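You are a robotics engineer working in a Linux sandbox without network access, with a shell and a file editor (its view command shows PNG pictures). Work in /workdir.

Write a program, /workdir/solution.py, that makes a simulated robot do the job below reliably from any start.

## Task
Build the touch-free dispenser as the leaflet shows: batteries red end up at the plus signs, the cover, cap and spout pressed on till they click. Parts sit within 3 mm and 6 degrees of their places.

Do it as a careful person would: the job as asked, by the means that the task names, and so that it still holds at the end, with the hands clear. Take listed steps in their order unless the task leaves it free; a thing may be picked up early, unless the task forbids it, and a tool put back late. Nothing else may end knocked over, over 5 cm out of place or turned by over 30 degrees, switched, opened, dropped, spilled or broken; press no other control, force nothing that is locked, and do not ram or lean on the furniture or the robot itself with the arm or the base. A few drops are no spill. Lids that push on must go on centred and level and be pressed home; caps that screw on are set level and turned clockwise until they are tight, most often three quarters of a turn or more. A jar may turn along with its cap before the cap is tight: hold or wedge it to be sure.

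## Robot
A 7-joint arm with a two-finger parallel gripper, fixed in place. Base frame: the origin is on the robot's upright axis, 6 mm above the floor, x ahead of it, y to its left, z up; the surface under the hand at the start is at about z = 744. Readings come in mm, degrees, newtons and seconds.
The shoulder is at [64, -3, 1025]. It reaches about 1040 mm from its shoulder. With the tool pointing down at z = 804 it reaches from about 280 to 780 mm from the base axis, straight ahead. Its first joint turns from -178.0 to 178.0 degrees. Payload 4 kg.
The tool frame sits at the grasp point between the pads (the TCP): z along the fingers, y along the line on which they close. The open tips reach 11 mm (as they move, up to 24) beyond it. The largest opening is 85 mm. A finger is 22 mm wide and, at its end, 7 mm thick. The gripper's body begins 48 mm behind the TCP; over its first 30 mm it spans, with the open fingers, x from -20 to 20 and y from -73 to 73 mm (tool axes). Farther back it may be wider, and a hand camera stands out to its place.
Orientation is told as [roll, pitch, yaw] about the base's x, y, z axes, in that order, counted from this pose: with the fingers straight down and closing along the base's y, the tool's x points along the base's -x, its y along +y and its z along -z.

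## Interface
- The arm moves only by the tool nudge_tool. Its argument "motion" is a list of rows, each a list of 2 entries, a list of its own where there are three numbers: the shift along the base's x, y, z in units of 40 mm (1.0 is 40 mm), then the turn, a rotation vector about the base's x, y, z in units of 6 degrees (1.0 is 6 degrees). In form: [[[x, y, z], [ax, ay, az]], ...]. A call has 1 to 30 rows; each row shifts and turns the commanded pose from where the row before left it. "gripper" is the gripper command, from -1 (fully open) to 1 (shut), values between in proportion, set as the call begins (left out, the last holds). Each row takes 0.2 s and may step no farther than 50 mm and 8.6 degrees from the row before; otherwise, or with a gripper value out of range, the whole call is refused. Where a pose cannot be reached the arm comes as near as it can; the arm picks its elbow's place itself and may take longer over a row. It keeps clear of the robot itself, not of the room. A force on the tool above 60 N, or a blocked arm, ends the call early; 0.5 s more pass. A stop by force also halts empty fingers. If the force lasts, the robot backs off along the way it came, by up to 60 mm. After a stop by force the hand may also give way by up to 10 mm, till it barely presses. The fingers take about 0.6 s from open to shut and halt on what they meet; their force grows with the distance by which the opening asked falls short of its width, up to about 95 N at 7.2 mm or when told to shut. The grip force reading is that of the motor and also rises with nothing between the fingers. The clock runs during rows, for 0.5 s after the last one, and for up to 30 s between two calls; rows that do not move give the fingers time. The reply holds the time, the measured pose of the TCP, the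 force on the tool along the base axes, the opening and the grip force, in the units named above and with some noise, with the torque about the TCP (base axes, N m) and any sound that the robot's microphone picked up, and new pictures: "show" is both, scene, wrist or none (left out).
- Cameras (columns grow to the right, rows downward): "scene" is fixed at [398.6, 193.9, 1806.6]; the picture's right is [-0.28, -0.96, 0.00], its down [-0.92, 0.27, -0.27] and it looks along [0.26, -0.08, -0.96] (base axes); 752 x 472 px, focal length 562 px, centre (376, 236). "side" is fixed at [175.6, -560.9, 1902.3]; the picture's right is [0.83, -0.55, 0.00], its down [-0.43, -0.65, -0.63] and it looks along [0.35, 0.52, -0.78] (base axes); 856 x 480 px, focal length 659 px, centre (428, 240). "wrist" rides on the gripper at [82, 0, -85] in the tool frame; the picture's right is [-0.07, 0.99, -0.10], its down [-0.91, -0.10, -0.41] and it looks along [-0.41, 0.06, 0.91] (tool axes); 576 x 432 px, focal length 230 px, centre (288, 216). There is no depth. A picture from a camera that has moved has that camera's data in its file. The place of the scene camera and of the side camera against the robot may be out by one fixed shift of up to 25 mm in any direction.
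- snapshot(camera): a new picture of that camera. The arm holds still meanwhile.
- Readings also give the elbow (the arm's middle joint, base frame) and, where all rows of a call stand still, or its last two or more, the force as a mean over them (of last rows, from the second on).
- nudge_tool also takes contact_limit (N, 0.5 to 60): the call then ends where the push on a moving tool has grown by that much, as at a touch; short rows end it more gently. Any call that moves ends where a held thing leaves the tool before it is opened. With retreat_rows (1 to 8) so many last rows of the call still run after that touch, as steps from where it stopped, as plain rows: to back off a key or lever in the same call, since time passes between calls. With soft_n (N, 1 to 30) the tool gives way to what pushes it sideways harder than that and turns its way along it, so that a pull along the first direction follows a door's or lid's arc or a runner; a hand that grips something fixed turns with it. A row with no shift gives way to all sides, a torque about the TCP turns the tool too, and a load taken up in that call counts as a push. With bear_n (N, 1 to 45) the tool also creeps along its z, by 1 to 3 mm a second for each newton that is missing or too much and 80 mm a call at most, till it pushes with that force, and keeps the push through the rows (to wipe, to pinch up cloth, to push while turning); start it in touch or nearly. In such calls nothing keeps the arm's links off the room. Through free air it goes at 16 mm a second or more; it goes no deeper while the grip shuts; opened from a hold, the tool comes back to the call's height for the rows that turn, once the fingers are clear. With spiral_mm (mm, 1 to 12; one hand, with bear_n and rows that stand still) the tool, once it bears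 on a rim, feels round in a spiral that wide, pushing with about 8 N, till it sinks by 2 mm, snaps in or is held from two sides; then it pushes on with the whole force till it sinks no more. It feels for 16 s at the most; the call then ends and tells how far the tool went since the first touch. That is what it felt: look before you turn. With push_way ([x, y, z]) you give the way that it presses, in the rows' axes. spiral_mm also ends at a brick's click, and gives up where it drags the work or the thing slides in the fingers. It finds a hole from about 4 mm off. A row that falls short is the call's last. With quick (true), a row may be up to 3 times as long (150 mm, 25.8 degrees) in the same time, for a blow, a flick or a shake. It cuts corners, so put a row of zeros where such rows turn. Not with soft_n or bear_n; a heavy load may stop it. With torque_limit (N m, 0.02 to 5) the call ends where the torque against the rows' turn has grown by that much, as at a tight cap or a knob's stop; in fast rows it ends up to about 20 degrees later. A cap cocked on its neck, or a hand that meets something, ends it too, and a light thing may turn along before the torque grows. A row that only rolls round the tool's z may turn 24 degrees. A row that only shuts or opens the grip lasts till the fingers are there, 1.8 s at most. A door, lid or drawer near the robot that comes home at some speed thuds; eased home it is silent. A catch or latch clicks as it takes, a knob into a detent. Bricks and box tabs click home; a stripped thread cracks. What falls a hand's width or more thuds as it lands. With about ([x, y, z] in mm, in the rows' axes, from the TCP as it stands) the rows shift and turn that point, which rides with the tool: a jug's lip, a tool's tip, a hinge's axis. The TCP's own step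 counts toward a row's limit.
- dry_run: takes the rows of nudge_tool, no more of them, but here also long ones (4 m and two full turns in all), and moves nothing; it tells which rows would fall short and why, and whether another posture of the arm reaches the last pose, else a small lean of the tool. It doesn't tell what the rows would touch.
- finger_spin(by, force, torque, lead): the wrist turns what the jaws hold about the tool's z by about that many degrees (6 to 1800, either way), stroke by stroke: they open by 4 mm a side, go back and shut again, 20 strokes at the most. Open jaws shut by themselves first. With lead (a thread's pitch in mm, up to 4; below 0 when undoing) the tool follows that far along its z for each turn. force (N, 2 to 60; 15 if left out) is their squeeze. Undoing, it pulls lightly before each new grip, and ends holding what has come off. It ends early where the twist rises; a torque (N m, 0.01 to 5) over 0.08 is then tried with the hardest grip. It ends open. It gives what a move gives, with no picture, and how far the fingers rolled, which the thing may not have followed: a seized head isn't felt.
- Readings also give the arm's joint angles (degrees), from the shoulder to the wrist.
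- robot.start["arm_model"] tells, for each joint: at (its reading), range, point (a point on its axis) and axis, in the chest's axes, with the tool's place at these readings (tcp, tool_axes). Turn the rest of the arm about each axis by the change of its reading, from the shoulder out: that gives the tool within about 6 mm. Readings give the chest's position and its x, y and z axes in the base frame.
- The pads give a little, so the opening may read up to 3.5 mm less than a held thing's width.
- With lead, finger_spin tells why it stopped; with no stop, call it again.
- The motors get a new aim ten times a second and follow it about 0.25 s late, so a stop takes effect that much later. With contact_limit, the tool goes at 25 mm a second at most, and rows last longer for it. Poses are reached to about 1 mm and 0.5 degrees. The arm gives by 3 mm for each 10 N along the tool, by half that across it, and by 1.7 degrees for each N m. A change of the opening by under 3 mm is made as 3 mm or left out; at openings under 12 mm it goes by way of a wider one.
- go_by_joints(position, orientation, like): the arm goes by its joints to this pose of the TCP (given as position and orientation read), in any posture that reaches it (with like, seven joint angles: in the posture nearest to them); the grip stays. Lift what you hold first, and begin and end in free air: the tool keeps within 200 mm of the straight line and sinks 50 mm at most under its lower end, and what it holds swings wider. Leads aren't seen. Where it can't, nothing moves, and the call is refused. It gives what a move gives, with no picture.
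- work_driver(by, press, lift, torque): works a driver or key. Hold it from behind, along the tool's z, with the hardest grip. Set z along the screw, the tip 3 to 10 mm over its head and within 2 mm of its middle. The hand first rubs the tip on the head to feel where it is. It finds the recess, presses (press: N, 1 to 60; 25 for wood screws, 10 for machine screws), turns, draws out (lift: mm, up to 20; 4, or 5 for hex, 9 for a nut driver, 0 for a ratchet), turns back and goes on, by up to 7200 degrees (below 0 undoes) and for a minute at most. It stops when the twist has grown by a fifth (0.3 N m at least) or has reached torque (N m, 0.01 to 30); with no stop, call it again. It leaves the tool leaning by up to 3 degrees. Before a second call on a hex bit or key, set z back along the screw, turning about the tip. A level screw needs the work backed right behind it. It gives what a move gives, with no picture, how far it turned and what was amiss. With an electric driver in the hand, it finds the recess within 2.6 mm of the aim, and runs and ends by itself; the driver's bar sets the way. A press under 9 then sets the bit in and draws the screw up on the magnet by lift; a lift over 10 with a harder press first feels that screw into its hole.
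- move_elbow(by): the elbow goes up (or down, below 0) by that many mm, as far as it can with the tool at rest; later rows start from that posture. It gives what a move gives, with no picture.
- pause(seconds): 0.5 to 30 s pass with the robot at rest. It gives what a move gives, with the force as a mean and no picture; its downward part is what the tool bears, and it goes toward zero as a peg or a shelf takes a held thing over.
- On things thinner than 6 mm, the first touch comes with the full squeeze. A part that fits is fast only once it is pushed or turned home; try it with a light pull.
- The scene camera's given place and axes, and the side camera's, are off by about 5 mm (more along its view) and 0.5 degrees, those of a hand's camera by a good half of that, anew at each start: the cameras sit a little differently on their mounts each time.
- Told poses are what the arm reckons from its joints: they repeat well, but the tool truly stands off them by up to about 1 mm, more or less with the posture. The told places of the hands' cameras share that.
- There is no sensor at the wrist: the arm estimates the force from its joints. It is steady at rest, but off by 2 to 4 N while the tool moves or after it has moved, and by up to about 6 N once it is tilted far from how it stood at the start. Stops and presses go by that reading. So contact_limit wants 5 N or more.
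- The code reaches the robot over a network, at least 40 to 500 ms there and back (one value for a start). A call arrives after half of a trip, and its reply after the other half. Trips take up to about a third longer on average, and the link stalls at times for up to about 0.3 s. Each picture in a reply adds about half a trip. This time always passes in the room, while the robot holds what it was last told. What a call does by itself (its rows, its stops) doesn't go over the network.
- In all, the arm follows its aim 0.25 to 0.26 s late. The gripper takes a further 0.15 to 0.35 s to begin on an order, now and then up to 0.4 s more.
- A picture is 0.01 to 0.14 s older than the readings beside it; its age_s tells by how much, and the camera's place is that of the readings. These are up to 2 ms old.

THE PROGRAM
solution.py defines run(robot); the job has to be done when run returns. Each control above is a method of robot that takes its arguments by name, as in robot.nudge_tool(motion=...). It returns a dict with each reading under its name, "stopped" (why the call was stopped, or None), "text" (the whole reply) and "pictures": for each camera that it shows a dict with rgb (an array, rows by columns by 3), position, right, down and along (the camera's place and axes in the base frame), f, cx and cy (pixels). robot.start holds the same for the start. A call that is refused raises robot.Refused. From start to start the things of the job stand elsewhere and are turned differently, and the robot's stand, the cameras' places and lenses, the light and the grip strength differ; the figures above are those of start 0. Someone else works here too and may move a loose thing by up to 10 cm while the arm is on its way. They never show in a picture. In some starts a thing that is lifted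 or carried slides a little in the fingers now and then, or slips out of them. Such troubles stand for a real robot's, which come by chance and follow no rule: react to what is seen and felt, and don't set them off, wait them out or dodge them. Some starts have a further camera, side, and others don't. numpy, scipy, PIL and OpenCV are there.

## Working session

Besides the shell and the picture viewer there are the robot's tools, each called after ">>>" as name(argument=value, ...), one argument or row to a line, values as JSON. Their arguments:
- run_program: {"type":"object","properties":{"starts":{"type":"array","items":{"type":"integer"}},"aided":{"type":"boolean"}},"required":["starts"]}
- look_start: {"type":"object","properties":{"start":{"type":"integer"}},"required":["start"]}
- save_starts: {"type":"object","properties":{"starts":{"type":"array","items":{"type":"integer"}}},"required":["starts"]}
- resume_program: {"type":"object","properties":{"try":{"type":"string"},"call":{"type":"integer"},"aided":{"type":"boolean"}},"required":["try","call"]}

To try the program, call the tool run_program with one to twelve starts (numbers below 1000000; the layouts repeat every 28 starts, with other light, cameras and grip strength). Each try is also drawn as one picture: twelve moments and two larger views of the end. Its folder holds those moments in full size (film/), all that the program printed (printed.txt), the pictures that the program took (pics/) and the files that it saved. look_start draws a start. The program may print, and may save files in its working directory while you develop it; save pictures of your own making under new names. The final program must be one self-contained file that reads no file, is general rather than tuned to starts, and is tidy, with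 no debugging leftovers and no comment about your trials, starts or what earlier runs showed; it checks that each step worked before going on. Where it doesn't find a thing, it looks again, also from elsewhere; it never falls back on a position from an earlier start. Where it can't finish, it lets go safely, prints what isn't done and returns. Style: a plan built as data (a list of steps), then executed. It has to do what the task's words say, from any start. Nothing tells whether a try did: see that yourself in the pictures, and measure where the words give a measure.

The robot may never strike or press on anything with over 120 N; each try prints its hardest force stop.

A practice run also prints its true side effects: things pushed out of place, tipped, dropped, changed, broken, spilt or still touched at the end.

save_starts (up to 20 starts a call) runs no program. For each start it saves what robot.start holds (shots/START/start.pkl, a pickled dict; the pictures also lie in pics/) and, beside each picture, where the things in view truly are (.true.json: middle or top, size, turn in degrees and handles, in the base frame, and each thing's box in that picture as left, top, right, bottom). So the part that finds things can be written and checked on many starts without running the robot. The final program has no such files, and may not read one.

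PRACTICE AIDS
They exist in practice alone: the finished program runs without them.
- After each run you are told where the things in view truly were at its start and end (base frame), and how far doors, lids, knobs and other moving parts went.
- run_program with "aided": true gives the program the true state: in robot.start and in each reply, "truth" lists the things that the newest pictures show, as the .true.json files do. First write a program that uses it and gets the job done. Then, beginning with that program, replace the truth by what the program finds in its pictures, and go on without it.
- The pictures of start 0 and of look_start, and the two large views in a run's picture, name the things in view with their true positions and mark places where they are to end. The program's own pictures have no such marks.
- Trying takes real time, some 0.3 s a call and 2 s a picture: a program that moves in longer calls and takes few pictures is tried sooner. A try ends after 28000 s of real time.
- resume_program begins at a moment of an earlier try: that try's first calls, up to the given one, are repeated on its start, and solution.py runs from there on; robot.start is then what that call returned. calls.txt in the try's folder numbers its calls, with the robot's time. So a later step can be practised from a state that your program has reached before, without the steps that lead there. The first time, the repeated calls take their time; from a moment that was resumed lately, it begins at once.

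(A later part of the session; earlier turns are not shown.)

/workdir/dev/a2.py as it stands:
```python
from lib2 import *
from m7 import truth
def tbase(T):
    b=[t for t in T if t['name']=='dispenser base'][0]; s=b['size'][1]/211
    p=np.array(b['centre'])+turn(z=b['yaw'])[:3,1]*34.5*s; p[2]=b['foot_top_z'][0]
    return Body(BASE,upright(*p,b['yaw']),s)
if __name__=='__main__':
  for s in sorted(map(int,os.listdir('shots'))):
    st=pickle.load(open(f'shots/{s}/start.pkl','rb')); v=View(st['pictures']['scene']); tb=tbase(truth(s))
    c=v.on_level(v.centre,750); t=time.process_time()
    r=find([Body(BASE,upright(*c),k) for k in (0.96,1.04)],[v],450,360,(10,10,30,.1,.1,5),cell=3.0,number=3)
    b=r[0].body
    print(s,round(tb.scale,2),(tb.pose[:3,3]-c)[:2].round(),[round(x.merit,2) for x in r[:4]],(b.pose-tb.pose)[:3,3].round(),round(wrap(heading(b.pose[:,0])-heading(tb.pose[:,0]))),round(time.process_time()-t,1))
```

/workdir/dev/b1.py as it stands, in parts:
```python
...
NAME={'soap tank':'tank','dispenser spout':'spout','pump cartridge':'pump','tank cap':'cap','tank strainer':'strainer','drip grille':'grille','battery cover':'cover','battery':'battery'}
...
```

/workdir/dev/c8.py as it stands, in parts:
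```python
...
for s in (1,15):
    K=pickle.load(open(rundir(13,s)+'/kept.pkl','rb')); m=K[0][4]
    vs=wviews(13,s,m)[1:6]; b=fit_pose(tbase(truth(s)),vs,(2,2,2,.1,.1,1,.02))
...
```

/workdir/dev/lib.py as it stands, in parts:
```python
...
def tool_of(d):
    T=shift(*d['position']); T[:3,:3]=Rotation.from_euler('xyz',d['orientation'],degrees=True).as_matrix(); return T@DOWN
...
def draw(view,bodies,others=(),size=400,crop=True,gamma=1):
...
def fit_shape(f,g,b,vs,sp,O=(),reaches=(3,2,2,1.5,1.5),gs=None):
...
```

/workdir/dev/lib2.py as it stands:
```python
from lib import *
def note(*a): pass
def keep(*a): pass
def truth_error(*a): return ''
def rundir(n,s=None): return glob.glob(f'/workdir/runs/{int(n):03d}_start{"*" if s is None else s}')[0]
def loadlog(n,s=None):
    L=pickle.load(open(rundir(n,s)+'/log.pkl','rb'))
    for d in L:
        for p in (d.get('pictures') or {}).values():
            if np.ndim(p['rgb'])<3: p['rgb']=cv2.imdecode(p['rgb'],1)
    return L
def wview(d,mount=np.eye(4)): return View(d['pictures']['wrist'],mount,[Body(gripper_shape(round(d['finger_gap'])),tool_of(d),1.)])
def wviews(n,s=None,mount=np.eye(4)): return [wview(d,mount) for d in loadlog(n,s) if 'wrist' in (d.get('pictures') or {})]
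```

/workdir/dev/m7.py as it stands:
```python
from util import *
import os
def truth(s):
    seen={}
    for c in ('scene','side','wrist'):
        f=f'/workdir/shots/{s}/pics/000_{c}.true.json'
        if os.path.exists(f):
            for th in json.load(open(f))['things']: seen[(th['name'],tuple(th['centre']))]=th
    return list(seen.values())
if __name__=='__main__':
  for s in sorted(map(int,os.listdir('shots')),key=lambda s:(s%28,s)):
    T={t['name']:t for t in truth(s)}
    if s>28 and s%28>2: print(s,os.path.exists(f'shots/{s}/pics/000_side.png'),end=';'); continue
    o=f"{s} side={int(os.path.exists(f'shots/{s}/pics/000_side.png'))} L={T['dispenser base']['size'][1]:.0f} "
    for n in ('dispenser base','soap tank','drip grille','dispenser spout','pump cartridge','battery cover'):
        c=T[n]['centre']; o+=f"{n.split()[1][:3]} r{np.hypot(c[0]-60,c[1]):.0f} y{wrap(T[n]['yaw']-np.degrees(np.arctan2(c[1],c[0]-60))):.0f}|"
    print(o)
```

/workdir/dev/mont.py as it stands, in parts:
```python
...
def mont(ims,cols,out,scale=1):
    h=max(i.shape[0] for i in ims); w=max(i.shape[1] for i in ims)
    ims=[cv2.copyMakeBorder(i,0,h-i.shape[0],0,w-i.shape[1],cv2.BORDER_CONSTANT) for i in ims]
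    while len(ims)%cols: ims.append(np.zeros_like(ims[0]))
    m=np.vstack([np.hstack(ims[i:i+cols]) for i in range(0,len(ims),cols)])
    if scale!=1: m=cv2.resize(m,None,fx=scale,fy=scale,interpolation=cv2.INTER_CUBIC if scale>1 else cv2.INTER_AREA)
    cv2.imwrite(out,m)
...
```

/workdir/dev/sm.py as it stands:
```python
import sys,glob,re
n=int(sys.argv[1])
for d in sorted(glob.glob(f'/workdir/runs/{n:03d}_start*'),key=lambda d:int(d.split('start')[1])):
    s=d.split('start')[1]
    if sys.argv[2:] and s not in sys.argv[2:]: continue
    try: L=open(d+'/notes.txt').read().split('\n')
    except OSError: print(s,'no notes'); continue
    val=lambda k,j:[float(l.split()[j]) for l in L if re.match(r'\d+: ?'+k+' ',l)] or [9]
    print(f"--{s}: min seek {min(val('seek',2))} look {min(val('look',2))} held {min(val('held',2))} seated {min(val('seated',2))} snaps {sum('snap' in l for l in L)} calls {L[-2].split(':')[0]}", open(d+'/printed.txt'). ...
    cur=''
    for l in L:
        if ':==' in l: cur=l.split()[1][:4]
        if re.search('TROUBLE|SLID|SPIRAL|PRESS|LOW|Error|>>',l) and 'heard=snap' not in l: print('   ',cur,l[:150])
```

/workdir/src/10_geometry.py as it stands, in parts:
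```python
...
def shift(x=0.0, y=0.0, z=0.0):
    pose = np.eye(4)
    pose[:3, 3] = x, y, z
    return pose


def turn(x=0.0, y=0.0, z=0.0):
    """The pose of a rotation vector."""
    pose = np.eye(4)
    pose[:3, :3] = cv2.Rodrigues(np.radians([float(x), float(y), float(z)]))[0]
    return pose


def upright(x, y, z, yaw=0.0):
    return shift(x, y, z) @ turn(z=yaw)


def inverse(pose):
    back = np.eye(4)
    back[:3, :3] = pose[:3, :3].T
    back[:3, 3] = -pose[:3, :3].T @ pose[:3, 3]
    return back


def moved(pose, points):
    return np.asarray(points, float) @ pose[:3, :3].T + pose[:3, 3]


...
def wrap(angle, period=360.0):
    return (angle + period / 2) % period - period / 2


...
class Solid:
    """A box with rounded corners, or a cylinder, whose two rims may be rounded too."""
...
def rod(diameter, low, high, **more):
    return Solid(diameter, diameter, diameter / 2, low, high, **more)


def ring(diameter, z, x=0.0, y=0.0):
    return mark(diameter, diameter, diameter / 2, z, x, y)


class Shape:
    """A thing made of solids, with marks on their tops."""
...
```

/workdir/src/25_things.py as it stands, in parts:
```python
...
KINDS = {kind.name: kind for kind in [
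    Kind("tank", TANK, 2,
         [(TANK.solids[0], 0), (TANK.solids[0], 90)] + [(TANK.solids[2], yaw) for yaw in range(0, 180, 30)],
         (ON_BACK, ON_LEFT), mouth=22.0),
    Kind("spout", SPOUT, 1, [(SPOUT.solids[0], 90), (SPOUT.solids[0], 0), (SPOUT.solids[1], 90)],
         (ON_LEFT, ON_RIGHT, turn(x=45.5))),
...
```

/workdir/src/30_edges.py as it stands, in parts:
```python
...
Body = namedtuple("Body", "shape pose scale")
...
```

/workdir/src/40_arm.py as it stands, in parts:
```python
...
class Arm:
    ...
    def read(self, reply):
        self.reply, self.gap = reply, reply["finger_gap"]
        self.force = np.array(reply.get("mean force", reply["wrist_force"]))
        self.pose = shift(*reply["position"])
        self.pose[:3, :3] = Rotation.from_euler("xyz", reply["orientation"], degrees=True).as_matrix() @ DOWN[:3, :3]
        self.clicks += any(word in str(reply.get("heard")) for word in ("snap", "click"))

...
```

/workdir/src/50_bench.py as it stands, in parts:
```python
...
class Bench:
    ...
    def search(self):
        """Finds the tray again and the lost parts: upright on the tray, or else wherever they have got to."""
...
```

```bash
cd /workdir && sed -i "s/and 'heard=snap' not in l:/and 'heard=snap' not in l and 'has slid' not in l and 'to be found' not in l and 'cannot be gr' not in l:/" dev/sm.py && grep -h calib runs/016*/notes.txt; python dev/sm.py 16 1 2 5 13 21 23 | cut -c1-130
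```

```text
13:calib [0.95 1.93 1.79] [661.45 -86.24 751.21] 1.04 [0.96 0.94 0.96 0.92 0.99] [752.00]
13:calib [4.41 0.49 -3.79] [625.21 17.24 757.19] 0.97 [0.99 0.94 0.97 0.93 0.97] [757.00]
13:calib [1.48 2.20 -1.36] [656.95 70.89 757.62] 1.05 [0.99 0.95 0.92 0.92 0.97] [758.00]
13:calib [-0.34 1.33 1.84] [632.51 23.53 747.69] 0.99 [0.97 0.98 0.93 0.97 0.93] [747.00]
13:calib [-2.33 1.02 -0.97] [733.36 25.64 759.24] 1.06 [0.97 0.94 0.92 0.99 0.94] [759.00]
13:calib [0.23 2.09 -3.38] [656.53 -190.06 747.24] 1.03 [0.97 0.98 0.99 0.94 0.95] [747.00]
13:calib [-2.42 0.99 -5.57] [679.40 70.56 740.66] 0.97 [0.95 0.96 0.88 0.89 0.89] [741.00]
13:calib [1.55 3.05 -1.33] [33.13 -580.60 749.61] 1.06 [1.00 1.00 0.88 0.98 0.96] [750.00]
--1: min seek 0.59 look 0.76 held 0.08 seated 0.61 snaps 3 calls 360 The dispenser is built.
    batt 78:LOW pump 0.46 T[0.3,-0.6,0.8] y-0 t0
    batt 87: SLID 0.77 0.88 [-2.46 -0.02 2.23] [-0.94 -0.10 -0.02] T[0.7,-1.7,1.9] t178 14.30
    pump 143: SLID 0.65 0.77 [2.42 -0.20 -2.02] [-0.33 -1.97 -0.55] T[-1.9,-0.7,-2.0] y-1 t0 33.20
    gril 186: SLID 0.43 0.97 [-0.48 -0.19 3.71] [-0.08 0.01 0.23] T[-0.8,0.6,0.2] y0 t0 53.90
    gril 192: SLID 0.60 0.74 [-4.06 0.35 -1.20] [-0.21 1.44 -0.49] T[1.0,4.1,-1.1] y-0 t0 53.90
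    gril 195: SLID 0.74 0.96 [3.80 -0.10 1.17] [0.17 -1.14 0.50] T[0.2,-0.6,-0.1] y0 t0 53.90
    gril 199: SLID 0.60 0.75 [-4.04 0.20 -0.65] [-0.24 1.33 -0.34] T[1.4,4.1,-0.5] y-0 t0 53.90
    gril 202: SLID 0.46 0.96 [3.95 -0.13 0.72] [0.32 -1.13 0.42] T[0.2,-0.2,0.2] y0 t0 53.90
    gril 206: SLID 0.36 0.73 [-1.93 0.32 3.07] [-0.65 4.23 -0.45] T[0.1,1.5,-2.3] y-0 t2 53.90
    gril 209: SLID 0.72 0.96 [2.39 -0.46 3.42] [0.85 -2.70 0.72] T[-0.1,-0.7,0.9] y0 t2 53.90
    gril 212:   >> heard=thud
    gril 212:TROUBLE the arm was stopped on its way
    gril 217:TROUBLE the grille is not in the fingers
    tank 261: SLID 0.24 0.60 [-4.12 -0.27 13.46] [0.38 -6.39 0.36] T[0.2,-3.4,-1.1] y0 t1 52.10
    tank 263: SLID 0.69 0.82 [-1.34 -0.16 1.16] [0.18 4.93 0.09] T[-0.0,-0.9,1.2] y0 t5 52.10
    cap 306: SLID 0.79 0.93 [-0.23 -0.23 0.63] [0.24 -0.85 -0.04] T[-0.5,0.0,0.4] t1 43.80
    cap 325: PRESS 0.22
    spou 349: SLID 0.52 0.86 [1.65 -0.50 -0.13] [-0.76 0.41 0.70] T[-1.5,-1.1,0.0] y-0 t1 22.80
--2: min seek 0.1 look 0.77 held 0.76 seated 0.2 snaps 1 calls 347 Not done: pump, grille, tank, strainer, cap, spout
    cove 106: SLID 0.75 0.96 [0.21 -0.23 -1.45] [0.33 -0.21 -0.38] T[-0.2,0.8,-2.3] y-0 t0 22.40
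    pump 127: SLID 0.70 0.93 [2.03 -0.02 0.66] [-0.06 -2.14 0.36] T[-0.5,1.3,-3.4] y1 t1 31.20
    pump 136: SPIRAL 30.32 None [-2.13 -0.71 7.50] [-2.12 0.29]
    pump 163:TROUBLE the pump is not in its place
--5: min seek 0.67 look 0.81 held 0.82 seated 0.72 snaps 0 calls 99 Not done: cover, pump, grille, tank, strainer, cap, spout
    batt 86: SLID 0.75 0.88 [-2.43 0.07 3.35] [-0.58 0.97 0.01] T[3.1,-0.5,4.1] t180 13.20
    batt 95: SPIRAL -3.69 stopped in row 2: it sank and bears again, or is held from two sides; the commanded pose is now the meas
--13: min seek 0.26 look 0.78 held 0.67 seated 0.33 snaps 3 calls 354 The dispenser is built.
    batt 37: SLID 0.68 0.84 [0.14 0.05 -2.10] [-0.04 8.83 0.02] T[-1.0,-3.7,-1.6] t1 13.20
    batt 39: SLID 0.63 0.95 [0.88 -0.02 -0.03] [-0.16 -8.10 0.01] T[-0.9,0.3,-1.1] t1 13.20
    batt 80:LOW pump 0.34 T[0.3,0.3,0.5] y0 t0
    batt 80:LOW cap 0.56 T[0.5,0.5,-0.3] t0
    batt 80:LOW battery 0.47 T[1.3,-1.6,3.9] t180
    batt 80:TROUBLE something is not where it was
    batt 99: SLID 0.57 0.81 [-2.13 -0.05 0.78] [-0.21 2.33 0.05] T[-0.1,1.4,0.6] t179 13.70
    batt 123: SLID 0.70 0.93 [-0.39 0.19 -0.10] [-1.37 1.31 0.02] T[0.1,-0.4,-0.4] t2 13.20
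    batt 141: SLID 0.74 0.86 [-1.73 0.15 1.17] [-1.30 1.55 0.02] T[-1.1,-3.3,4.8] t178 13.70
    cove 171:LOW pump 0.32 T[0.5,0.5,0.9] y0 t0
    cove 171:LOW cap 0.53 T[0.5,0.5,-0.3] t0
    cove 171:TROUBLE something is not where it was
--21: min seek 0.82 look 0.56 held 0.77 seated 0.76 snaps 3 calls 323 The dispenser is built.
    batt 86: SPIRAL 0.46 stopped in row 2: it sank and bears again, or is held from two sides; the commanded pose is now the measu
    batt 93:LOW pump 0.44 T[0.0,0.2,-0.2] y1 t0
    batt 93:TROUBLE something is not where it was
    batt 111: SLID 0.69 0.84 [-4.47 -0.05 7.64] [0.03 2.61 0.04] T[1.4,-2.5,5.4] t179 14.40
    pump 161: SLID 0.56 0.77 [2.73 -0.14 1.39] [0.54 -1.76 -0.26] T[-1.4,-0.5,-3.1] y-0 t0 33.60
    pump 170: SPIRAL 34.93 None [-1.90 0.99 7.73] [1.46 0.10]
    pump 192: PRESS 28.51
    cap 287: SLID 0.85 0.96 [0.23 0.05 0.67] [-0.27 -1.28 0.08] T[0.0,0.2,-0.9] t1 44.50
    spou 314: SLID 0.51 0.88 [-0.04 -0.11 1.38] [-1.11 -0.09 1.46] T[-0.2,-0.2,1.1] y0 t1 23.20
--23: min seek 0.1 look 0.82 held 0.84 seated 0.24 snaps 0 calls 348 Not done: battery 4, cover, pump, grille, tank, strainer, cap
    batt 51: SLID 0.68 0.85 [-5.88 0.09 7.11] [-0.16 3.96 -0.03] T[1.1,4.5,6.1] t179 14.10
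    batt 53: SLID 0.79 0.91 [-1.86 0.14 2.73] [-0.11 1.27 -0.15] T[2.0,5.7,8.6] t175 14.10
    batt 93: SPIRAL 31.70 stopped in row 2: it sank and bears again, or is held from two sides; the commanded pose is now the meas
    batt 128: SLID 0.62 0.87 [-6.52 0.16 7.70] [-0.03 3.99 -0.12] T[1.4,4.5,6.7] t179 14.10
    batt 164:TROUBLE the battery is not in its place
```

```bash
cd /workdir && cat > dev/kv.py <<'E'
from lib2 import *
# usage: kv.py run start:call,call,wCALL,kind ...
n=int(sys.argv[1]); ims=[]; big=False
for a in sys.argv[2:]:
    s,sel=a.split(':'); sel=sel.split(','); L=loadlog(n,s); K=pickle.load(open(rundir(n,s)+'/kept.pkl','rb'))
    for i,name,pose,k,m in K:
        if str(i) in sel or name[0] in sel:
            im=draw(wview(L[i],m),[Body(KINDS[name[0]].shape,pose,k)],size=380,crop=8,gamma=.7); cv2.putText(im,f'{s}:{i}',(5,20),0,.6,(0,255,255),2); ims.append(im)
    for x in sel:
        if x[0]=='w':
            big=True; im=np.ascontiguousarray(list(L[int(x[1:])]['pictures'].values())[0]['rgb'][...,::-1]); im=(255*(im/255)**.75).astype(np.uint8); cv2.putText(im,f'{s}:{x}',(5,20),0,.6,(0,255,255),2); ims.append(im)
mont(ims,min(len(ims),3 if big else 4),'v/kv.png')
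E
python dev/kv.py 16 1:87,143,78,192,349 23:51,128 21:111,161 2:127 13:37 5:86
```

```text
(no output)
```

View /workdir/v/kv.png

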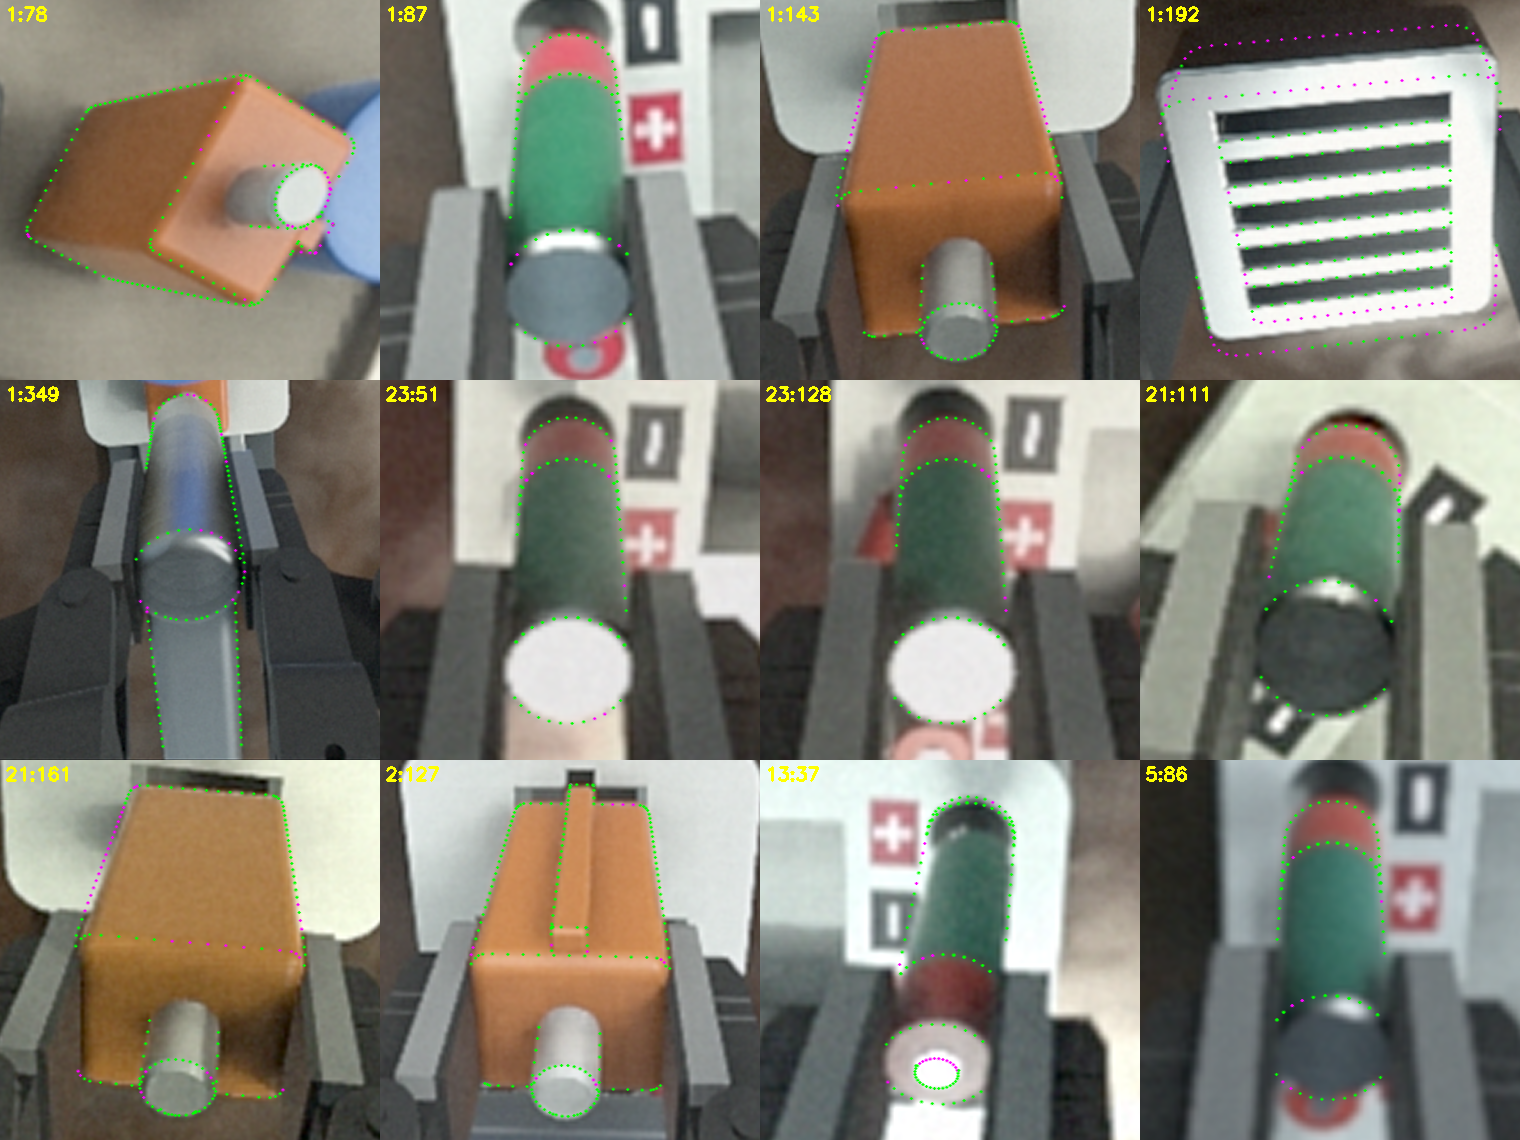

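```bash
cd /workdir && cat > dev/c9.py <<'E'
from lib2 import *
import io,contextlib,re
def battery(d,band,red,top,bd,bh): return Shape([rod(d,0,band),rod(d,band,red),rod(d,red,top),rod(bd,top,bh)])
def pump(w,d,h,kw,kd,kh,sd,sh): return Shape([Solid(w,d,2.6,0,h,top=2.3,foot=2.3),Solid(kw,kd-13,.3,0,kh,y=-(kd+13)/2),rod(sd,h,sh,top=.8)])
def strainer(d,h1,f,h2,d2,h,i): return Shape([rod(d, 0, h1, foot=3.5), rod(f, h1, h2), rod(d2, h2, h)],[ring(i, h)])
def spout(d,h,w,lo,hi): return Shape([rod(d,0,h,top=1.5),Solid(w,63.8,3,lo,hi,y=-35.9,top=3,foot=3)])
def cover(w,d,h): return Shape([Solid(w,d,4.3,0,h,top=2.4)])
def cap(d,h): return Shape([rod(d,0,h,top=1)])
F={'battery':(battery,(13.9,3.7,37,49.1,5.2,50.4)),'pump':(pump,(31.7,27.6,59.8,5.6,17.9,58.6,9.8,73)),'strainer':(strainer,(28.6,30,35.4,31.5,28.8,39.8,23.4)),'spout':(spout,(21.8,70,17.8,57.7,69.3)),'cover':(cover,(79.8,22.9,14.4)),'cap':(cap,(42.3,27))}
R={}
for n,S in ((13,(0,1,15)),(16,(1,2,5,8,13,15,21,23))):
  for s in S:
    L=loadlog(n,s); K=pickle.load(open(rundir(n,s)+'/kept.pkl','rb')); N=open(rundir(n,s)+'/notes.txt').read().split('\n')
    first=[l for a,l in zip(N,N[1:]) if ' grip ' in a and re.match(r'\d+: (held|SLID)',l)]
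    for l in first:
        i=int(l.split(':')[0]); _,name,pose,k,m=[x for x in K if x[0]==i][0]; name=name[0]
        if name not in F: continue
        t,r=[np.array(x.split(),float) for x in re.findall(r' \[(.*?)\]',l)[:2]]; pads=tool_of(L[i])@shift(z=15)
        guess=pads@inverse(shift(*t)@turn(*r))@inverse(pads)@pose
        o=io.StringIO()
        with contextlib.redirect_stdout(o): b=fit_shape(*F[name],Body(None,guess,k),[wview(L[i],m)],np.array([.3,.3,.1,.3,.3,.5]),reaches=(2,1.5,1.5))
        R.setdefault(name+('v' if guess[2,2]<0 else ''),[]).append(list(eval(re.search('{.*}',o.getvalue())[0]).values())+[float(o.getvalue().split()[-1])]+list((b.pose-guess)[:3,3]@pads[:3,:3]))
for k,v in R.items(): print(k,len(v),np.median(v,0),'\n    ',np.std(v,0))
E
OMP_NUM_THREADS=1 python dev/c9.py
```

```text
battery 23 [13.76  2.94 37.24 49.2   5.37 51.02  0.85  0.04 -0.05  0.  ] 
     [0.44 0.71 0.49 0.36 0.12 0.36 0.07 0.18 0.26 0.02]
batteryv 25 [13.45  3.91 37.07 49.39  5.21 50.41  0.72  0.08  0.09  0.01] 
     [0.46 0.87 0.8  0.53 0.   0.   0.08 0.17 0.25 0.02]
cover 9 [79.87 22.88 14.6   0.76 -0.04  0.01 -0.  ] 
     [0.3  0.35 0.57 0.11 0.22 0.21 0.06]
pump 9 [31.52 27.84 59.87  5.61 17.91 58.61 10.19 73.18  0.74  0.19 -0.1   0.01] 
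     [0.19 0.81 0.33 0.13 0.03 0.15 0.21 0.31 0.1  0.42 0.15 0.02]
strainer 7 [28.71 30.51 35.57 30.98 28.64 39.55 23.67  0.89  0.05 -0.16  0.  ] 
     [0.4  0.8  0.51 0.38 0.26 0.35 0.27 0.05 0.12 0.26 0.01]
cap 6 [42.2  26.86  0.9  -0.01  0.03 -0.  ] 
     [0.29 0.4  0.04 0.33 0.27 0.03]
spout 6 [22.12 69.87 17.78 57.71 69.24  0.71  0.23 -0.14  0.03] 
     [0.44 0.35 0.55 0.   0.16 0.11 0.11 0.16 0.02]
```

```bash
cd /workdir && cat > dev/c10.py <<'E'
from b1 import *
for s in (5,33,11,39,1,29,57,85):
    T=truth(s); b=tbase(T); yaw=[t for t in T if 'spout' in t['name']][0]['yaw']
    sp=[t for t in T if 'spout' in t['name']][0]['centre']; F=inverse(upright(*sp,yaw))
    print(s,round(b.scale,2),' '.join(f"{t['name'].split()[-1][:3]}({p[0]:.0f},{p[1]:.0f},{wrap(t['yaw']-yaw):.0f})" for t in T if t['name'] in list(NAME)+['dispenser base'] for p in [moved(F,t['centre'])/b.scale]))
E
python dev/c10.py; sed -n '/^127:/,/^163:/p' runs/016_start2/notes.txt | cut -c1-110; sed -n '/^170:/,/^205:/p' runs/016_start21/notes.txt | cut -c1-110
```

```text
5 0.97 bas(183,-14,79) bat(-161,-150,72) bat(-127,-150,-139) bat(-92,-150,-172) bat(-58,-150,-9) gri(-75,8,-12) car(-60,-99,-96) tan(-147,-12,-85) str(-20,-170,-118) cov(-130,-109,-180) cap(6,-100,-51) spo(0,0,0)
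33 0.97 bas(183,-14,79) bat(-161,-150,72) bat(-127,-150,-139) bat(-92,-150,-172) bat(-58,-150,-9) gri(-75,8,-12) car(-60,-99,-96) tan(-147,-12,-85) str(-20,-170,-118) cov(-130,-109,-180) cap(6,-100,-51) spo(0,0,0)
11 0.93 bas(236,-184,37) bat(-159,-151,-86) bat(-126,-151,39) bat(-91,-151,65) bat(-57,-150,95) gri(-68,15,25) car(-43,-73,163) tan(-133,-14,-55) str(-19,-166,-21) cov(-117,-109,177) cap(5,-91,-170) spo(0,0,0)
39 0.93 bas(236,-184,37) bat(-159,-151,-86) bat(-126,-151,39) bat(-91,-151,65) bat(-57,-150,95) gri(-68,15,25) car(-43,-73,163) tan(-133,-14,-55) str(-19,-166,-21) cov(-117,-109,177) cap(5,-91,-170) spo(0,0,0)
1 1.04 bas(170,-74,28) bat(-160,-149,91) bat(-135,-175,14) bat(-93,-149,174) bat(-59,-149,-157) gri(-56,-8,-3) car(-48,-88,76) tan(-145,21,-36) str(-1,-169,-75) cov(-122,-87,7) cap(6,-75,-8) spo(0,0,0)
29 1.04 bas(170,-74,28) bat(-160,-149,91) bat(-135,-175,14) bat(-93,-149,174) bat(-59,-149,-157) gri(-56,-8,-3) car(-48,-88,76) tan(-145,21,-36) str(-1,-169,-75) cov(-122,-87,7) cap(6,-75,-8) spo(0,0,0)
57 1.04 bas(170,-74,28) bat(-161,-149,91) bat(-135,-176,14) bat(-93,-149,174) bat(-59,-149,-157) gri(-57,-8,-3) car(-48,-88,76) tan(-145,21,-36) str(-1,-169,-75) cov(-122,-88,7) cap(6,-75,-8) spo(0,0,0)
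85 1.04 bas(170,-74,28) bat(-160,-149,91) bat(-135,-175,14) bat(-93,-149,174) bat(-59,-149,-157) gri(-56,-8,-3) car(-48,-88,76) tan(-145,21,-36) str(-1,-169,-75) cov(-122,-87,7) cap(6,-75,-8) spo(0,0,0)
127: SLID 0.70 0.93 [2.03 -0.02 0.66] [-0.06 -2.14 0.36] T[-0.5,1.3,-3.4] y1 t1 31.20
127:TROUBLE the pump has slid in the fingers
127:== pump pump 0.74 True lean 0.28 w 31.52 t 280.40
129: held 0.90 1.00 [-0.24 0.14 -0.07] [0.06 0.00 0.09] T[-1.1,1.2,-2.8] y1 t1 31.20
130: align [-0.59 -0.50] [-0.01 0.01 -0.06]
131: align [0.13 -0.58] [-0.08 0.08 -0.06]
132: align [0.51 0.60] [-0.01 0.01 -0.06]
133: align [0.51 0.60] [-0.01 0.01 -0.06]
135: in 33.52 of 35.79 True [-0.10 1.20 0.30] 1
136: SPIRAL 30.32 None [-2.13 -0.71 7.50] [-2.12 0.29]
137:  push [659.40 -5.50 862.40] [3.50 -1.70 10.20] 1
138:  push [659.40 -5.50 862.40] [0.70 -1.40 13.50] 1
139:  push [659.50 -5.30 862.30] [-0.70 -1.20 18.00] 1
140:  push [659.70 -5.30 860.90] [-1.60 -0.70 20.70] 1
141:  push [659.70 -5.40 859.80] [-3.20 -1.00 23.00] 1
142:  push [659.70 -5.30 859.70] [-5.10 -1.00 28.40] 1
143:  push [659.80 -5.20 858.90] [-4.90 0.10 30.60] 1
144:  push [659.60 -4.90 856.10] [-5.30 0.10 31.10] 1
145:  push [659.40 -5.10 853.50] [-5.20 0.10 31.50] 1
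146:  push [659.60 -5.30 850.50] [-5.40 -0.30 31.60] 1
147:  push [659.50 -5.40 848.00] [-3.90 -0.30 31.40] 1
148:  push [659.60 -5.20 844.50] [-3.60 0.10 31.70] 1
149:  push [659.60 -5.40 841.80] [-3.60 0.20 31.60] 1
150:  push [659.60 -5.70 839.10] [-4.00 0.00 31.80] 1
151:  push [660.30 -5.70 836.10] [-3.80 -0.20 31.90] 1
152:  push [660.40 -5.60 832.80] [-2.60 -1.10 31.90] 1
153:  push [660.30 -5.60 830.00] [-2.90 -1.60 32.10] 1
157: seated 0.67 [-0.04 -0.77 30.22] T[-2.7,2.1,24.1] y0 t6
163: seated 0.20 [0.10 -0.13 -2.85] T[-2.7,2.1,24.1] y0 t6
170: SPIRAL 34.93 None [-1.90 0.99 7.73] [1.46 0.10]
171:  push [685.50 14.60 883.50] [-5.70 2.60 10.20] 1
172:  push [685.50 14.60 883.50] [-7.50 2.60 14.30] 1
173:  push [685.40 14.70 883.40] [-7.50 1.80 18.30] 1
174:  push [685.20 14.70 883.40] [-8.10 2.90 21.90] 1
175:  push [685.00 14.70 883.20] [-8.20 2.10 26.10] 1
176:  push [684.80 14.90 880.30] [-7.40 2.00 25.40] 1
177:  push [684.70 14.80 880.10] [-7.50 2.60 29.50] 1
178:  push [684.40 14.80 880.00] [-7.70 1.80 34.10] 1
182: seated 0.83 [0.17 -0.07 30.25] T[-0.2,-1.2,28.7] y-0 t2
188: seated 0.92 [-0.27 0.21 29.04] T[-0.2,-1.2,28.7] y-0 t2
192: PRESS 28.51
193:  push [687.00 15.10 912.60] [-1.00 0.50 4.80] 1
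194:  push [687.00 15.10 912.50] [-2.50 0.50 9.00] 1
195:  push [687.00 15.10 912.50] [-3.90 0.60 13.00] 1
196:  push [687.40 15.00 912.40] [-3.20 0.10 16.80] 1
197:  push [688.30 15.50 912.10] [-2.80 0.90 20.70] 1
198:  push [689.00 15.50 911.90] [-2.80 0.50 24.00] 1
199:  push [689.40 15.30 911.50] [-1.70 0.80 27.70] 1
200:  push [690.20 15.50 911.40] [-1.40 0.90 29.50] 1
201:  push [690.50 15.60 911.30] [-1.60 1.00 33.30] 1
202:  push [692.70 15.50 910.40] [0.00 0.90 36.20] 1
203:  push [693.10 14.90 906.70] [1.20 -0.50 34.20] 1
204:  push [693.60 15.40 904.30] [1.50 0.10 34.20] 1
205:  push [693.20 15.30 902.70] [0.00 0.00 37.80] 1
```

```bash
cd /workdir && for s in 1 2 5 8 13 15 21 23; do echo -n "$s: "; grep -E ": in " runs/016_start$s/notes.txt | awk '{printf "%s/%d ", $3,$5}'; echo; grep -E ": grip " runs/016_start$s/notes.txt | awk '{printf "%d ", $4}'; echo; done; sed -n '/^141:/,/^168:/p' runs/016_start13/notes.txt | grep -v align | cut -c1-110;  python dev/sm.py 16 8 15 | cut -c1-120 | head -42
```

```text
1: -0.19/41 0.26/41 -0.63/41 -1.96/41 1.16/11 29.96/37 -0.21/7 -0.44/24 -0.11/31 0.29/23 0.90/13 
19 27 18 27 20 26 19 27 18 34 17 34 17 25 17 26 17 26 17 26 17 26 17 26 
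2: 0.84/39 -0.01/39 -0.39/39 0.54/39 1.97/10 33.52/35 
28 26 43 33 29 31 48 27 46 
5: -0.59/38 0.19/38 -0.45/38 34.31/38 
25 52 23 51 26 70 25 51 
8: 0.45/42 0.53/42 0.09/42 36.29/42 1.76/11 27.55/38 -0.29/7 14.57/25 45.65/31 45.22/31 45.13/31 45.16/31 45.22/31 45.35/31 45.06/31 44.86/31 44.96/31 
29 31 30 32 30 34 53 34 34 30 30 26 51 
13: 1.53/38 -0.43/38 0.31/38 33.37/38 3.14/10 25.61/35 -0.00/7 0.15/23 0.09/29 0.68/22 1.13/12 
17 44 21 50 17 17 24 50 26 49 24 48 23 48 23 48 19 47 18 38 23 48 23 47 
15: 0.39/42 35.85/42 12.97/42 0.77/42 -2.13/42 2.82/11 24.20/37 -0.59/7 -0.41/25 -0.00/31 0.88/24 0.49/13 
26 61 26 61 27 61 26 61 26 62 23 61 30 59 29 24 47 30 23 47 23 59 29 59 
21: -0.10/42 2.30/42 42.26/42 -3.78/42 1.37/11 37.13/38 1.23/7 -0.36/25 0.35/31 0.96/24 -1.34/13 
46 44 46 47 47 45 37 45 36 37 77 38 76 
23: 0.04/41 31.76/41 39.90/41 33.92/41 
28 29 29 28 
141: SLID 0.74 0.86 [-1.73 0.15 1.17] [-1.30 1.55 0.02] T[-1.1,-3.3,4.8] t178 13.70
141:TROUBLE the battery has slid in the fingers
141:== battery 4 battery 0.74 True lean 0.32 w 13.53 t 366.60
143: held 0.83 0.93 [-0.11 -0.21 -0.09] [0.05 0.05 0.01] T[-1.0,-3.6,4.1] t178 13.70
149: in 33.37 of 38.94 True [-0.30 2.30 0.20] 0
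150:  push [668.40 -21.90 873.80] [-1.30 2.60 4.20] 0
151:  push [668.60 -21.90 873.80] [-2.70 2.60 8.60] 0
152:  push [668.80 -21.90 873.80] [-4.00 2.80 12.90] 0
153:  push [668.90 -21.70 873.90] [-4.40 2.40 16.90] 0
154:  push [669.10 -21.80 873.90] [-5.00 3.20 20.80] 0
155:  push [669.30 -21.60 873.90] [-5.10 2.90 24.40] 0
156:  push [669.20 -21.20 873.80] [-3.80 3.10 27.60] 0
157:  push [669.90 -20.20 873.30] [-4.20 3.70 31.10] 0
158:  push [670.00 -20.20 873.30] [-5.30 4.00 35.40] 0
162: seated 0.33 [-0.08 0.19 -0.57] T[3.2,17.1,-0.2] t0
168: seated 1.00 [0.48 0.01 6.40] T[3.2,17.1,-0.2] t0
--8: min seek 0.85 look 0.59 held 0.62 seated 0.4 snaps 1 calls 439 Not done: strainer, cap, spout
    batt 104: SLID 0.70 0.84 [-1.41 -0.13 1.65] [0.40 13.28 0.04] T[-3.3,0.6,1.0] t180 14.70
    batt 106: SLID 0.65 0.86 [2.29 -0.15 -1.34] [-0.42 -12.86 -0.02] T[-0.6,-0.4,0.0] t179 14.70
    batt 126: SLID 0.73 0.88 [-4.67 0.09 4.35] [-0.03 11.34 -0.05] T[-0.3,0.0,4.1] t179 14.70
    batt 129: SLID 0.68 0.85 [-0.11 -0.25 2.80] [0.71 -8.32 0.13] T[-5.7,0.2,5.2] t169 14.70
    pump 235: PRESS 0.33
    gril 257:LOW cap 0.04 T[40.2,-35.6,0.1] t0
    gril 257:TROUBLE something is not where it was
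    stra 354: SPIRAL 45.15 None [0.49 -0.43 7.89] [0.33 1.31]
    stra 355:TROUBLE the strainer does not go in
    stra 364: SPIRAL 45.02 None [0.58 -0.36 7.92] [-0.28 1.25]
    stra 365:TROUBLE the strainer does not go in
    stra 373: SPIRAL 44.63 None [0.38 0.11 7.86] [-0.44 1.11]
    stra 374:TROUBLE the strainer does not go in
    stra 381: SPIRAL 44.66 None [0.37 -0.03 7.93] [-0.80 1.88]
    stra 382:TROUBLE the strainer does not go in
    stra 391: SPIRAL 45.02 None [0.79 -0.07 8.11] [-1.45 0.48]
    stra 392:TROUBLE the strainer does not go in
    stra 401: SPIRAL 44.75 None [0.37 -0.19 7.99] [-0.41 0.76]
    stra 402:TROUBLE the strainer does not go in
    stra 409: SPIRAL 45.26 None [0.62 0.13 7.99] [-1.73 0.53]
    stra 410:TROUBLE the strainer does not go in
    stra 418: SPIRAL 45.26 None [0.31 -0.27 8.02] [-1.63 0.97]
    stra 419:TROUBLE the strainer does not go in
    stra 426: SPIRAL 44.66 None [0.54 0.11 8.02] [-1.06 1.91]
    stra 427:TROUBLE the strainer does not go in
--15: min seek 0.17 look 0.68 held 0.71 seated 0.28 snaps 3 calls 413 The dispenser is built.
    batt 52: SLID 0.57 0.78 [-4.66 0.29 4.27] [-0.98 3.32 -0.11] T[0.4,3.1,3.4] t179 14.30
    batt 55: SLID 0.71 0.91 [2.43 -0.26 -1.43] [0.87 -2.43 0.00] T[0.3,-2.1,1.7] t177 14.30
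    batt 58: SLID 0.68 0.83 [-5.74 0.12 6.89] [-0.79 3.92 0.03] T[0.4,6.0,8.5] t179 14.30
    batt 61: SLID 0.77 0.88 [3.58 -0.13 -2.62] [0.60 -2.92 0.07] T[2.0,-4.4,6.1] t175 14.30
    batt 85:TROUBLE the battery is not in its place
    batt 124: SLID 0.60 0.79 [-3.66 0.16 1.77] [0.43 3.13 -0.10] T[0.7,1.2,1.7] t179 14.30
    batt 168: SLID 0.66 0.83 [-0.65 -0.11 -0.62] [-0.20 0.95 0.10] T[-0.3,0.2,-0.1] t1 14.30
    batt 190: SLID 0.65 0.81 [3.31 -0.02 -4.45] [0.31 -2.88 -0.32] T[-4.2,-2.3,-1.5] t179 14.30
    batt 213: SLID 0.54 0.84 [-6.29 0.19 7.23] [0.11 10.22 -0.17] T[-0.4,0.3,4.5] t180 14.30
    batt 216: SLID 0.52 0.86 [3.16 -0.09 -0.18] [0.70 -8.88 -0.00] T[0.1,-3.7,2.6] t170 14.30
    cove 227:LOW pump 0.55 T[-0.4,0.7,0.0] y-0 t0
    cove 236: SLID 0.54 0.73 [1.50 0.32 1.51] [-0.46 -6.77 0.06] T[0.4,-0.6,2.2] y0 t4 24.50
    cove 238: SLID 0.65 0.78 [-1.98 0.01 -2.38] [-0.63 6.15 -0.54] T[0.3,-0.2,-0.6] y-0 t8 24.50
    pump 271: SLID 0.64 0.76 [-2.03 0.24 3.32] [-0.06 2.00 -0.29] T[2.2,-0.8,3.0] y-0 t1 33.20
    tank 327: SLID 0.56 0.71 [-1.51 0.28 1.21] [-1.20 -0.27 0.25] T[-0.1,0.1,0.2] y-0 t1 52.80
```

```bash
cd /workdir && cat > dev/st.py <<'E'
import sys,glob,re
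n,name=int(sys.argv[1]),sys.argv[2]
for s in sys.argv[3:]:
    on=False; print('--',s); o=''
    for l in open(glob.glob(f'/workdir/runs/{n:03d}_start{s}')[0]+'/notes.txt'):
        l=l.rstrip()
        if ':==' in l: on=l.split('== ')[1].startswith(name)
        if not on or re.search(' look | down | grip ',l): continue
        if ' push ' in l:
            v=[float(x) for x in re.findall(r'-?\d+\.\d+',l)]
            if not o: p0=v[:3]
            o+=' (%.1f %.1f %.1f|%.0f %.0f %.0f)'%(v[0]-p0[0],v[1]-p0[1],v[2]-p0[2],*v[3:6]); continue
        if o: print('  push',o); o=''
        if ' align ' in l: print(l.split(' [')[1],end=' '); continue
        print(l[:125])
E
python dev/st.py 16 pump 1 8 13 15;python dev/st.py 16 tank 8; python dev/st.py 13 pump 0 1 15
```

```text
-- 1
130:== pump pump 0.40 True lean 0.65 w 32.96 t 294.20
143: SLID 0.65 0.77 [2.42 -0.20 -2.02] [-0.33 -1.97 -0.55] T[-1.9,-0.7,-2.0] y-1 t0 33.20
143:TROUBLE the pump has slid in the fingers
143:== pump pump 0.74 True lean 0.22 w 32.96 t 325.20
145: held 0.74 0.84 [0.12 -0.22 0.04] [-0.18 0.15 -0.02] T[-1.5,-1.0,-2.0] y-1 t2 33.20
0.07 -0.01] 147: in 29.96 of 37.43 True [2.00 0.50 -1.70] 1
  push  (0.0 0.0 0.0|3 1 2) (0.0 0.0 0.0|1 1 7) (0.1 -0.1 -2.4|-0 2 9) (0.2 0.0 -5.9|0 1 9) (0.2 0.0 -8.2|-0 2 9) (0.1 0.0 -11.9|-1 2 10) (0.1 0.1 -13.6|-0 1 10) (0.3 0.4 -15.8|-0 2 10) (0.2 0.1 -18.6|1 1 11) (0.5 0.3 -22.0|2 1 12) (0.6 0.0 -23.8|2 0 13) (0.8 0.2 -27.4|0 1 11) (0.9 0.1 -27.5|-2 1 16) (0.8 0.0 -27.6|-2 -0 20) (1.1 0.1 -27.9|-3 0 25) (1.6 0.1 -28.5|-2 0 26) (1.6 0.1 -28.7|-4 1 32) (1.6 0.0 -30.1|-3 1 33)
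169: seated 0.82 [-0.10 -0.23 -0.09] T[0.9,-0.9,1.0] y0 t1
173:spot [459.28 18.18 751.21] 100.43 93.29
-- 8
193:== pump pump 0.39 True lean 0.41 w 33.51 t 469.90
205: held 0.77 0.87 [-0.13 -0.01 -0.06] [0.15 -0.52 0.02] T[-0.5,0.2,0.7] y1 t0 33.60
0.20 -0.42] -0.86 0.49] 0.24 -0.21] 0.14 -0.21] 210: in 27.55 of 38.06 True [0.00 -0.20 0.00] 1
  push  (0.0 0.0 0.0|0 1 4) (0.0 -0.1 -0.3|0 2 9) (-0.4 0.4 -3.3|-0 2 9) (-0.5 0.2 -5.7|1 3 8) (-0.5 0.5 -9.6|2 0 8) (-0.5 0.7 -12.1|0 1 8) (-0.8 0.7 -15.1|-1 -0 8) (-0.6 0.5 -18.7|1 2 8) (-0.7 0.6 -21.3|-1 -0 9) (-0.7 0.8 -24.8|1 -2 8) (-0.6 0.7 -27.3|-0 -0 9)
225: seated 0.91 [0.10 -0.33 2.14] T[-0.4,0.6,1.5] y0 t0
231: seated 0.92 [-0.39 -0.11 2.00] T[-0.4,0.6,1.5] y0 t0
235: PRESS 0.33
  push  (0.0 0.0 0.0|-0 0 5) (0.1 -0.7 -0.5|-0 1 10) (0.1 -0.7 -0.5|-0 3 15) (-0.4 -0.5 -0.6|-0 3 19) (-0.4 -0.5 -0.7|0 4 24) (-0.4 -0.5 -0.7|-0 4 29) (-0.4 -0.4 -0.7|-1 5 33) (-0.4 -0.3 -0.7|0 5 38) (-0.4 -0.2 -0.7|-0 6 42) (0.0 0.2 -0.9|0 5 46) (0.0 0.3 -1.0|0 7 51) (0.0 0.4 -1.0|1 6 55)
250: seated 0.78 [-0.06 -0.01 0.46] T[-0.4,0.6,0.5] y0 t1
254:spot [233.28 -432.37 749.61] 99.85 93.34
-- 13
205:== pump pump 0.57 True lean 0.46 w 30.86 t 487.10
218: held 0.67 0.77 [-0.03 0.01 -0.03] [0.20 -0.06 -0.08] T[0.5,-0.6,0.1] y-0 t0 31.30
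0.51 -0.08] 0.48 0.01] -0.01 0.69] -0.61 -0.11] 224: in 25.61 of 35.05 True [1.10 0.30 -2.10] 1
  push  (0.0 0.0 0.0|-0 -0 3) (-0.2 0.0 -0.8|-0 -1 6) (-0.1 0.0 -3.5|-0 -1 7) (-0.2 0.1 -6.4|0 -0 7) (-0.3 -0.1 -9.0|-2 -0 7) (0.0 0.0 -11.6|-1 -1 8) (-0.7 -0.2 -14.8|-1 1 7) (-0.4 -0.3 -17.7|-1 0 8) (-0.3 -0.5 -20.8|-1 0 7) (-0.1 -0.2 -23.7|-1 0 7) (-0.2 -0.3 -25.5|-2 0 10)
239: seated 0.89 [0.20 -0.35 0.43] T[0.3,0.5,-0.1] y-0 t0
-- 15
260:== pump pump 0.39 True lean 0.57 w 33.31 t 736.50
271: SLID 0.64 0.76 [-2.03 0.24 3.32] [-0.06 2.00 -0.29] T[2.2,-0.8,3.0] y-0 t1 33.20
271:TROUBLE the pump has slid in the fingers
271:== pump pump 0.04 True lean 0.28 w 33.31 t 766.90
273: held 0.78 0.88 [-0.05 -0.09 -0.01] [0.06 -0.05 -0.05] T[2.5,-0.5,3.3] y-1 t2 33.20
0.80 -0.38] -0.20 0.71] -0.61 -0.16] 0.39 0.03] 279: in 24.20 of 37.82 True [-0.10 -0.20 -0.40] 1
  push  (0.0 0.0 0.0|-4 -0 5) (-0.1 -0.2 -1.9|-2 1 6) (-0.2 0.1 -5.0|-1 1 7) (-0.2 0.2 -8.3|-2 0 6) (-0.3 0.1 -11.3|-3 1 6) (-0.8 0.1 -14.1|-0 -0 5) (-0.8 0.3 -17.4|0 0 5) (-0.7 0.1 -19.2|-2 0 8) (-1.0 0.2 -21.7|-3 -0 10) (-1.1 0.2 -25.3|-5 -0 8)
293: seated 0.81 [-0.14 -0.19 -0.34] T[0.8,0.7,0.9] y-0 t2
-- 8
300:== tank tank 1.71 True lean 12.98 w 52.86 t 722.40
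311: held 0.83 0.93 [-0.46 0.13 0.42] [-0.65 -0.25 0.00] T[0.1,0.4,0.6] y0 t1 52.80
0.13 -0.03] 313: in 14.57 of 25.37 True [1.50 0.30 2.10] 1
  push  (0.0 0.0 0.0|2 2 6) (0.0 0.0 -0.1|2 3 10) (0.0 0.1 -0.2|2 4 14) (0.0 0.2 -0.2|2 5 19) (0.1 0.3 -0.4|2 5 23) (0.2 -0.1 -0.8|2 6 25) (0.2 0.1 -1.0|1 5 30) (0.5 0.4 -1.7|1 4 31) (0.6 0.5 -4.1|0 6 33)
326: seated 0.60 [1.06 -0.29 4.55] T[0.7,6.0,13.1] y0 t7
333: seated 0.50 [0.43 0.23 0.09] T[0.7,6.0,13.1] y0 t7
-- 0
127:== pump 0.87 True lean 0.36 w 33.12 t 295.20
139: held 0.95 [0.12 0.19 0.18] [-0.00 0.09 0.06] T[0.3,-0.7,-0.5] y0 t0 33.30
-0.04 -0.34] 141: in 0.76 of 37.61 None [-1.90 -1.60 5.60] 0
144: seated 0.98 [-0.57 -0.23 -0.37] T[1.2,-0.1,0.6] y-0 t0
-- 1
119:== pump 0.76 True lean 0.29 w 32.89 t 275.40
131: held 0.91 [-0.23 -0.28 -0.04] [0.13 -0.45 -0.07] T[0.0,0.1,1.8] y-0 t0 33.20
-0.07 -0.34] 133: in 33.42 of 37.35 stopped in row 5: the force on the tool changed by as much as was asked; the commanded pose now lies o
136: seated 0.55 [-0.41 0.00 1.05] T[-0.4,0.4,34.6] y-0 t0
-- 15
127:== pump 0.90 True lean 0.33 w 33.15 t 312.40
138: held 0.83 [0.25 -0.19 0.15] [0.09 0.34 -0.07] T[-0.6,0.0,0.2] y-0 t0 33.20
-0.54 -0.17] 0.16 -0.37] 0.26 -0.27] -0.24 0.03] 143: in 1.28 of 37.65 stopped in row 15: the force on the tool changed by as much as was asked; the commanded pose now lies o
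146: seated 0.94 [0.22 -0.54 -0.35] T[-0.1,-0.5,0.9] y-0 t0
```

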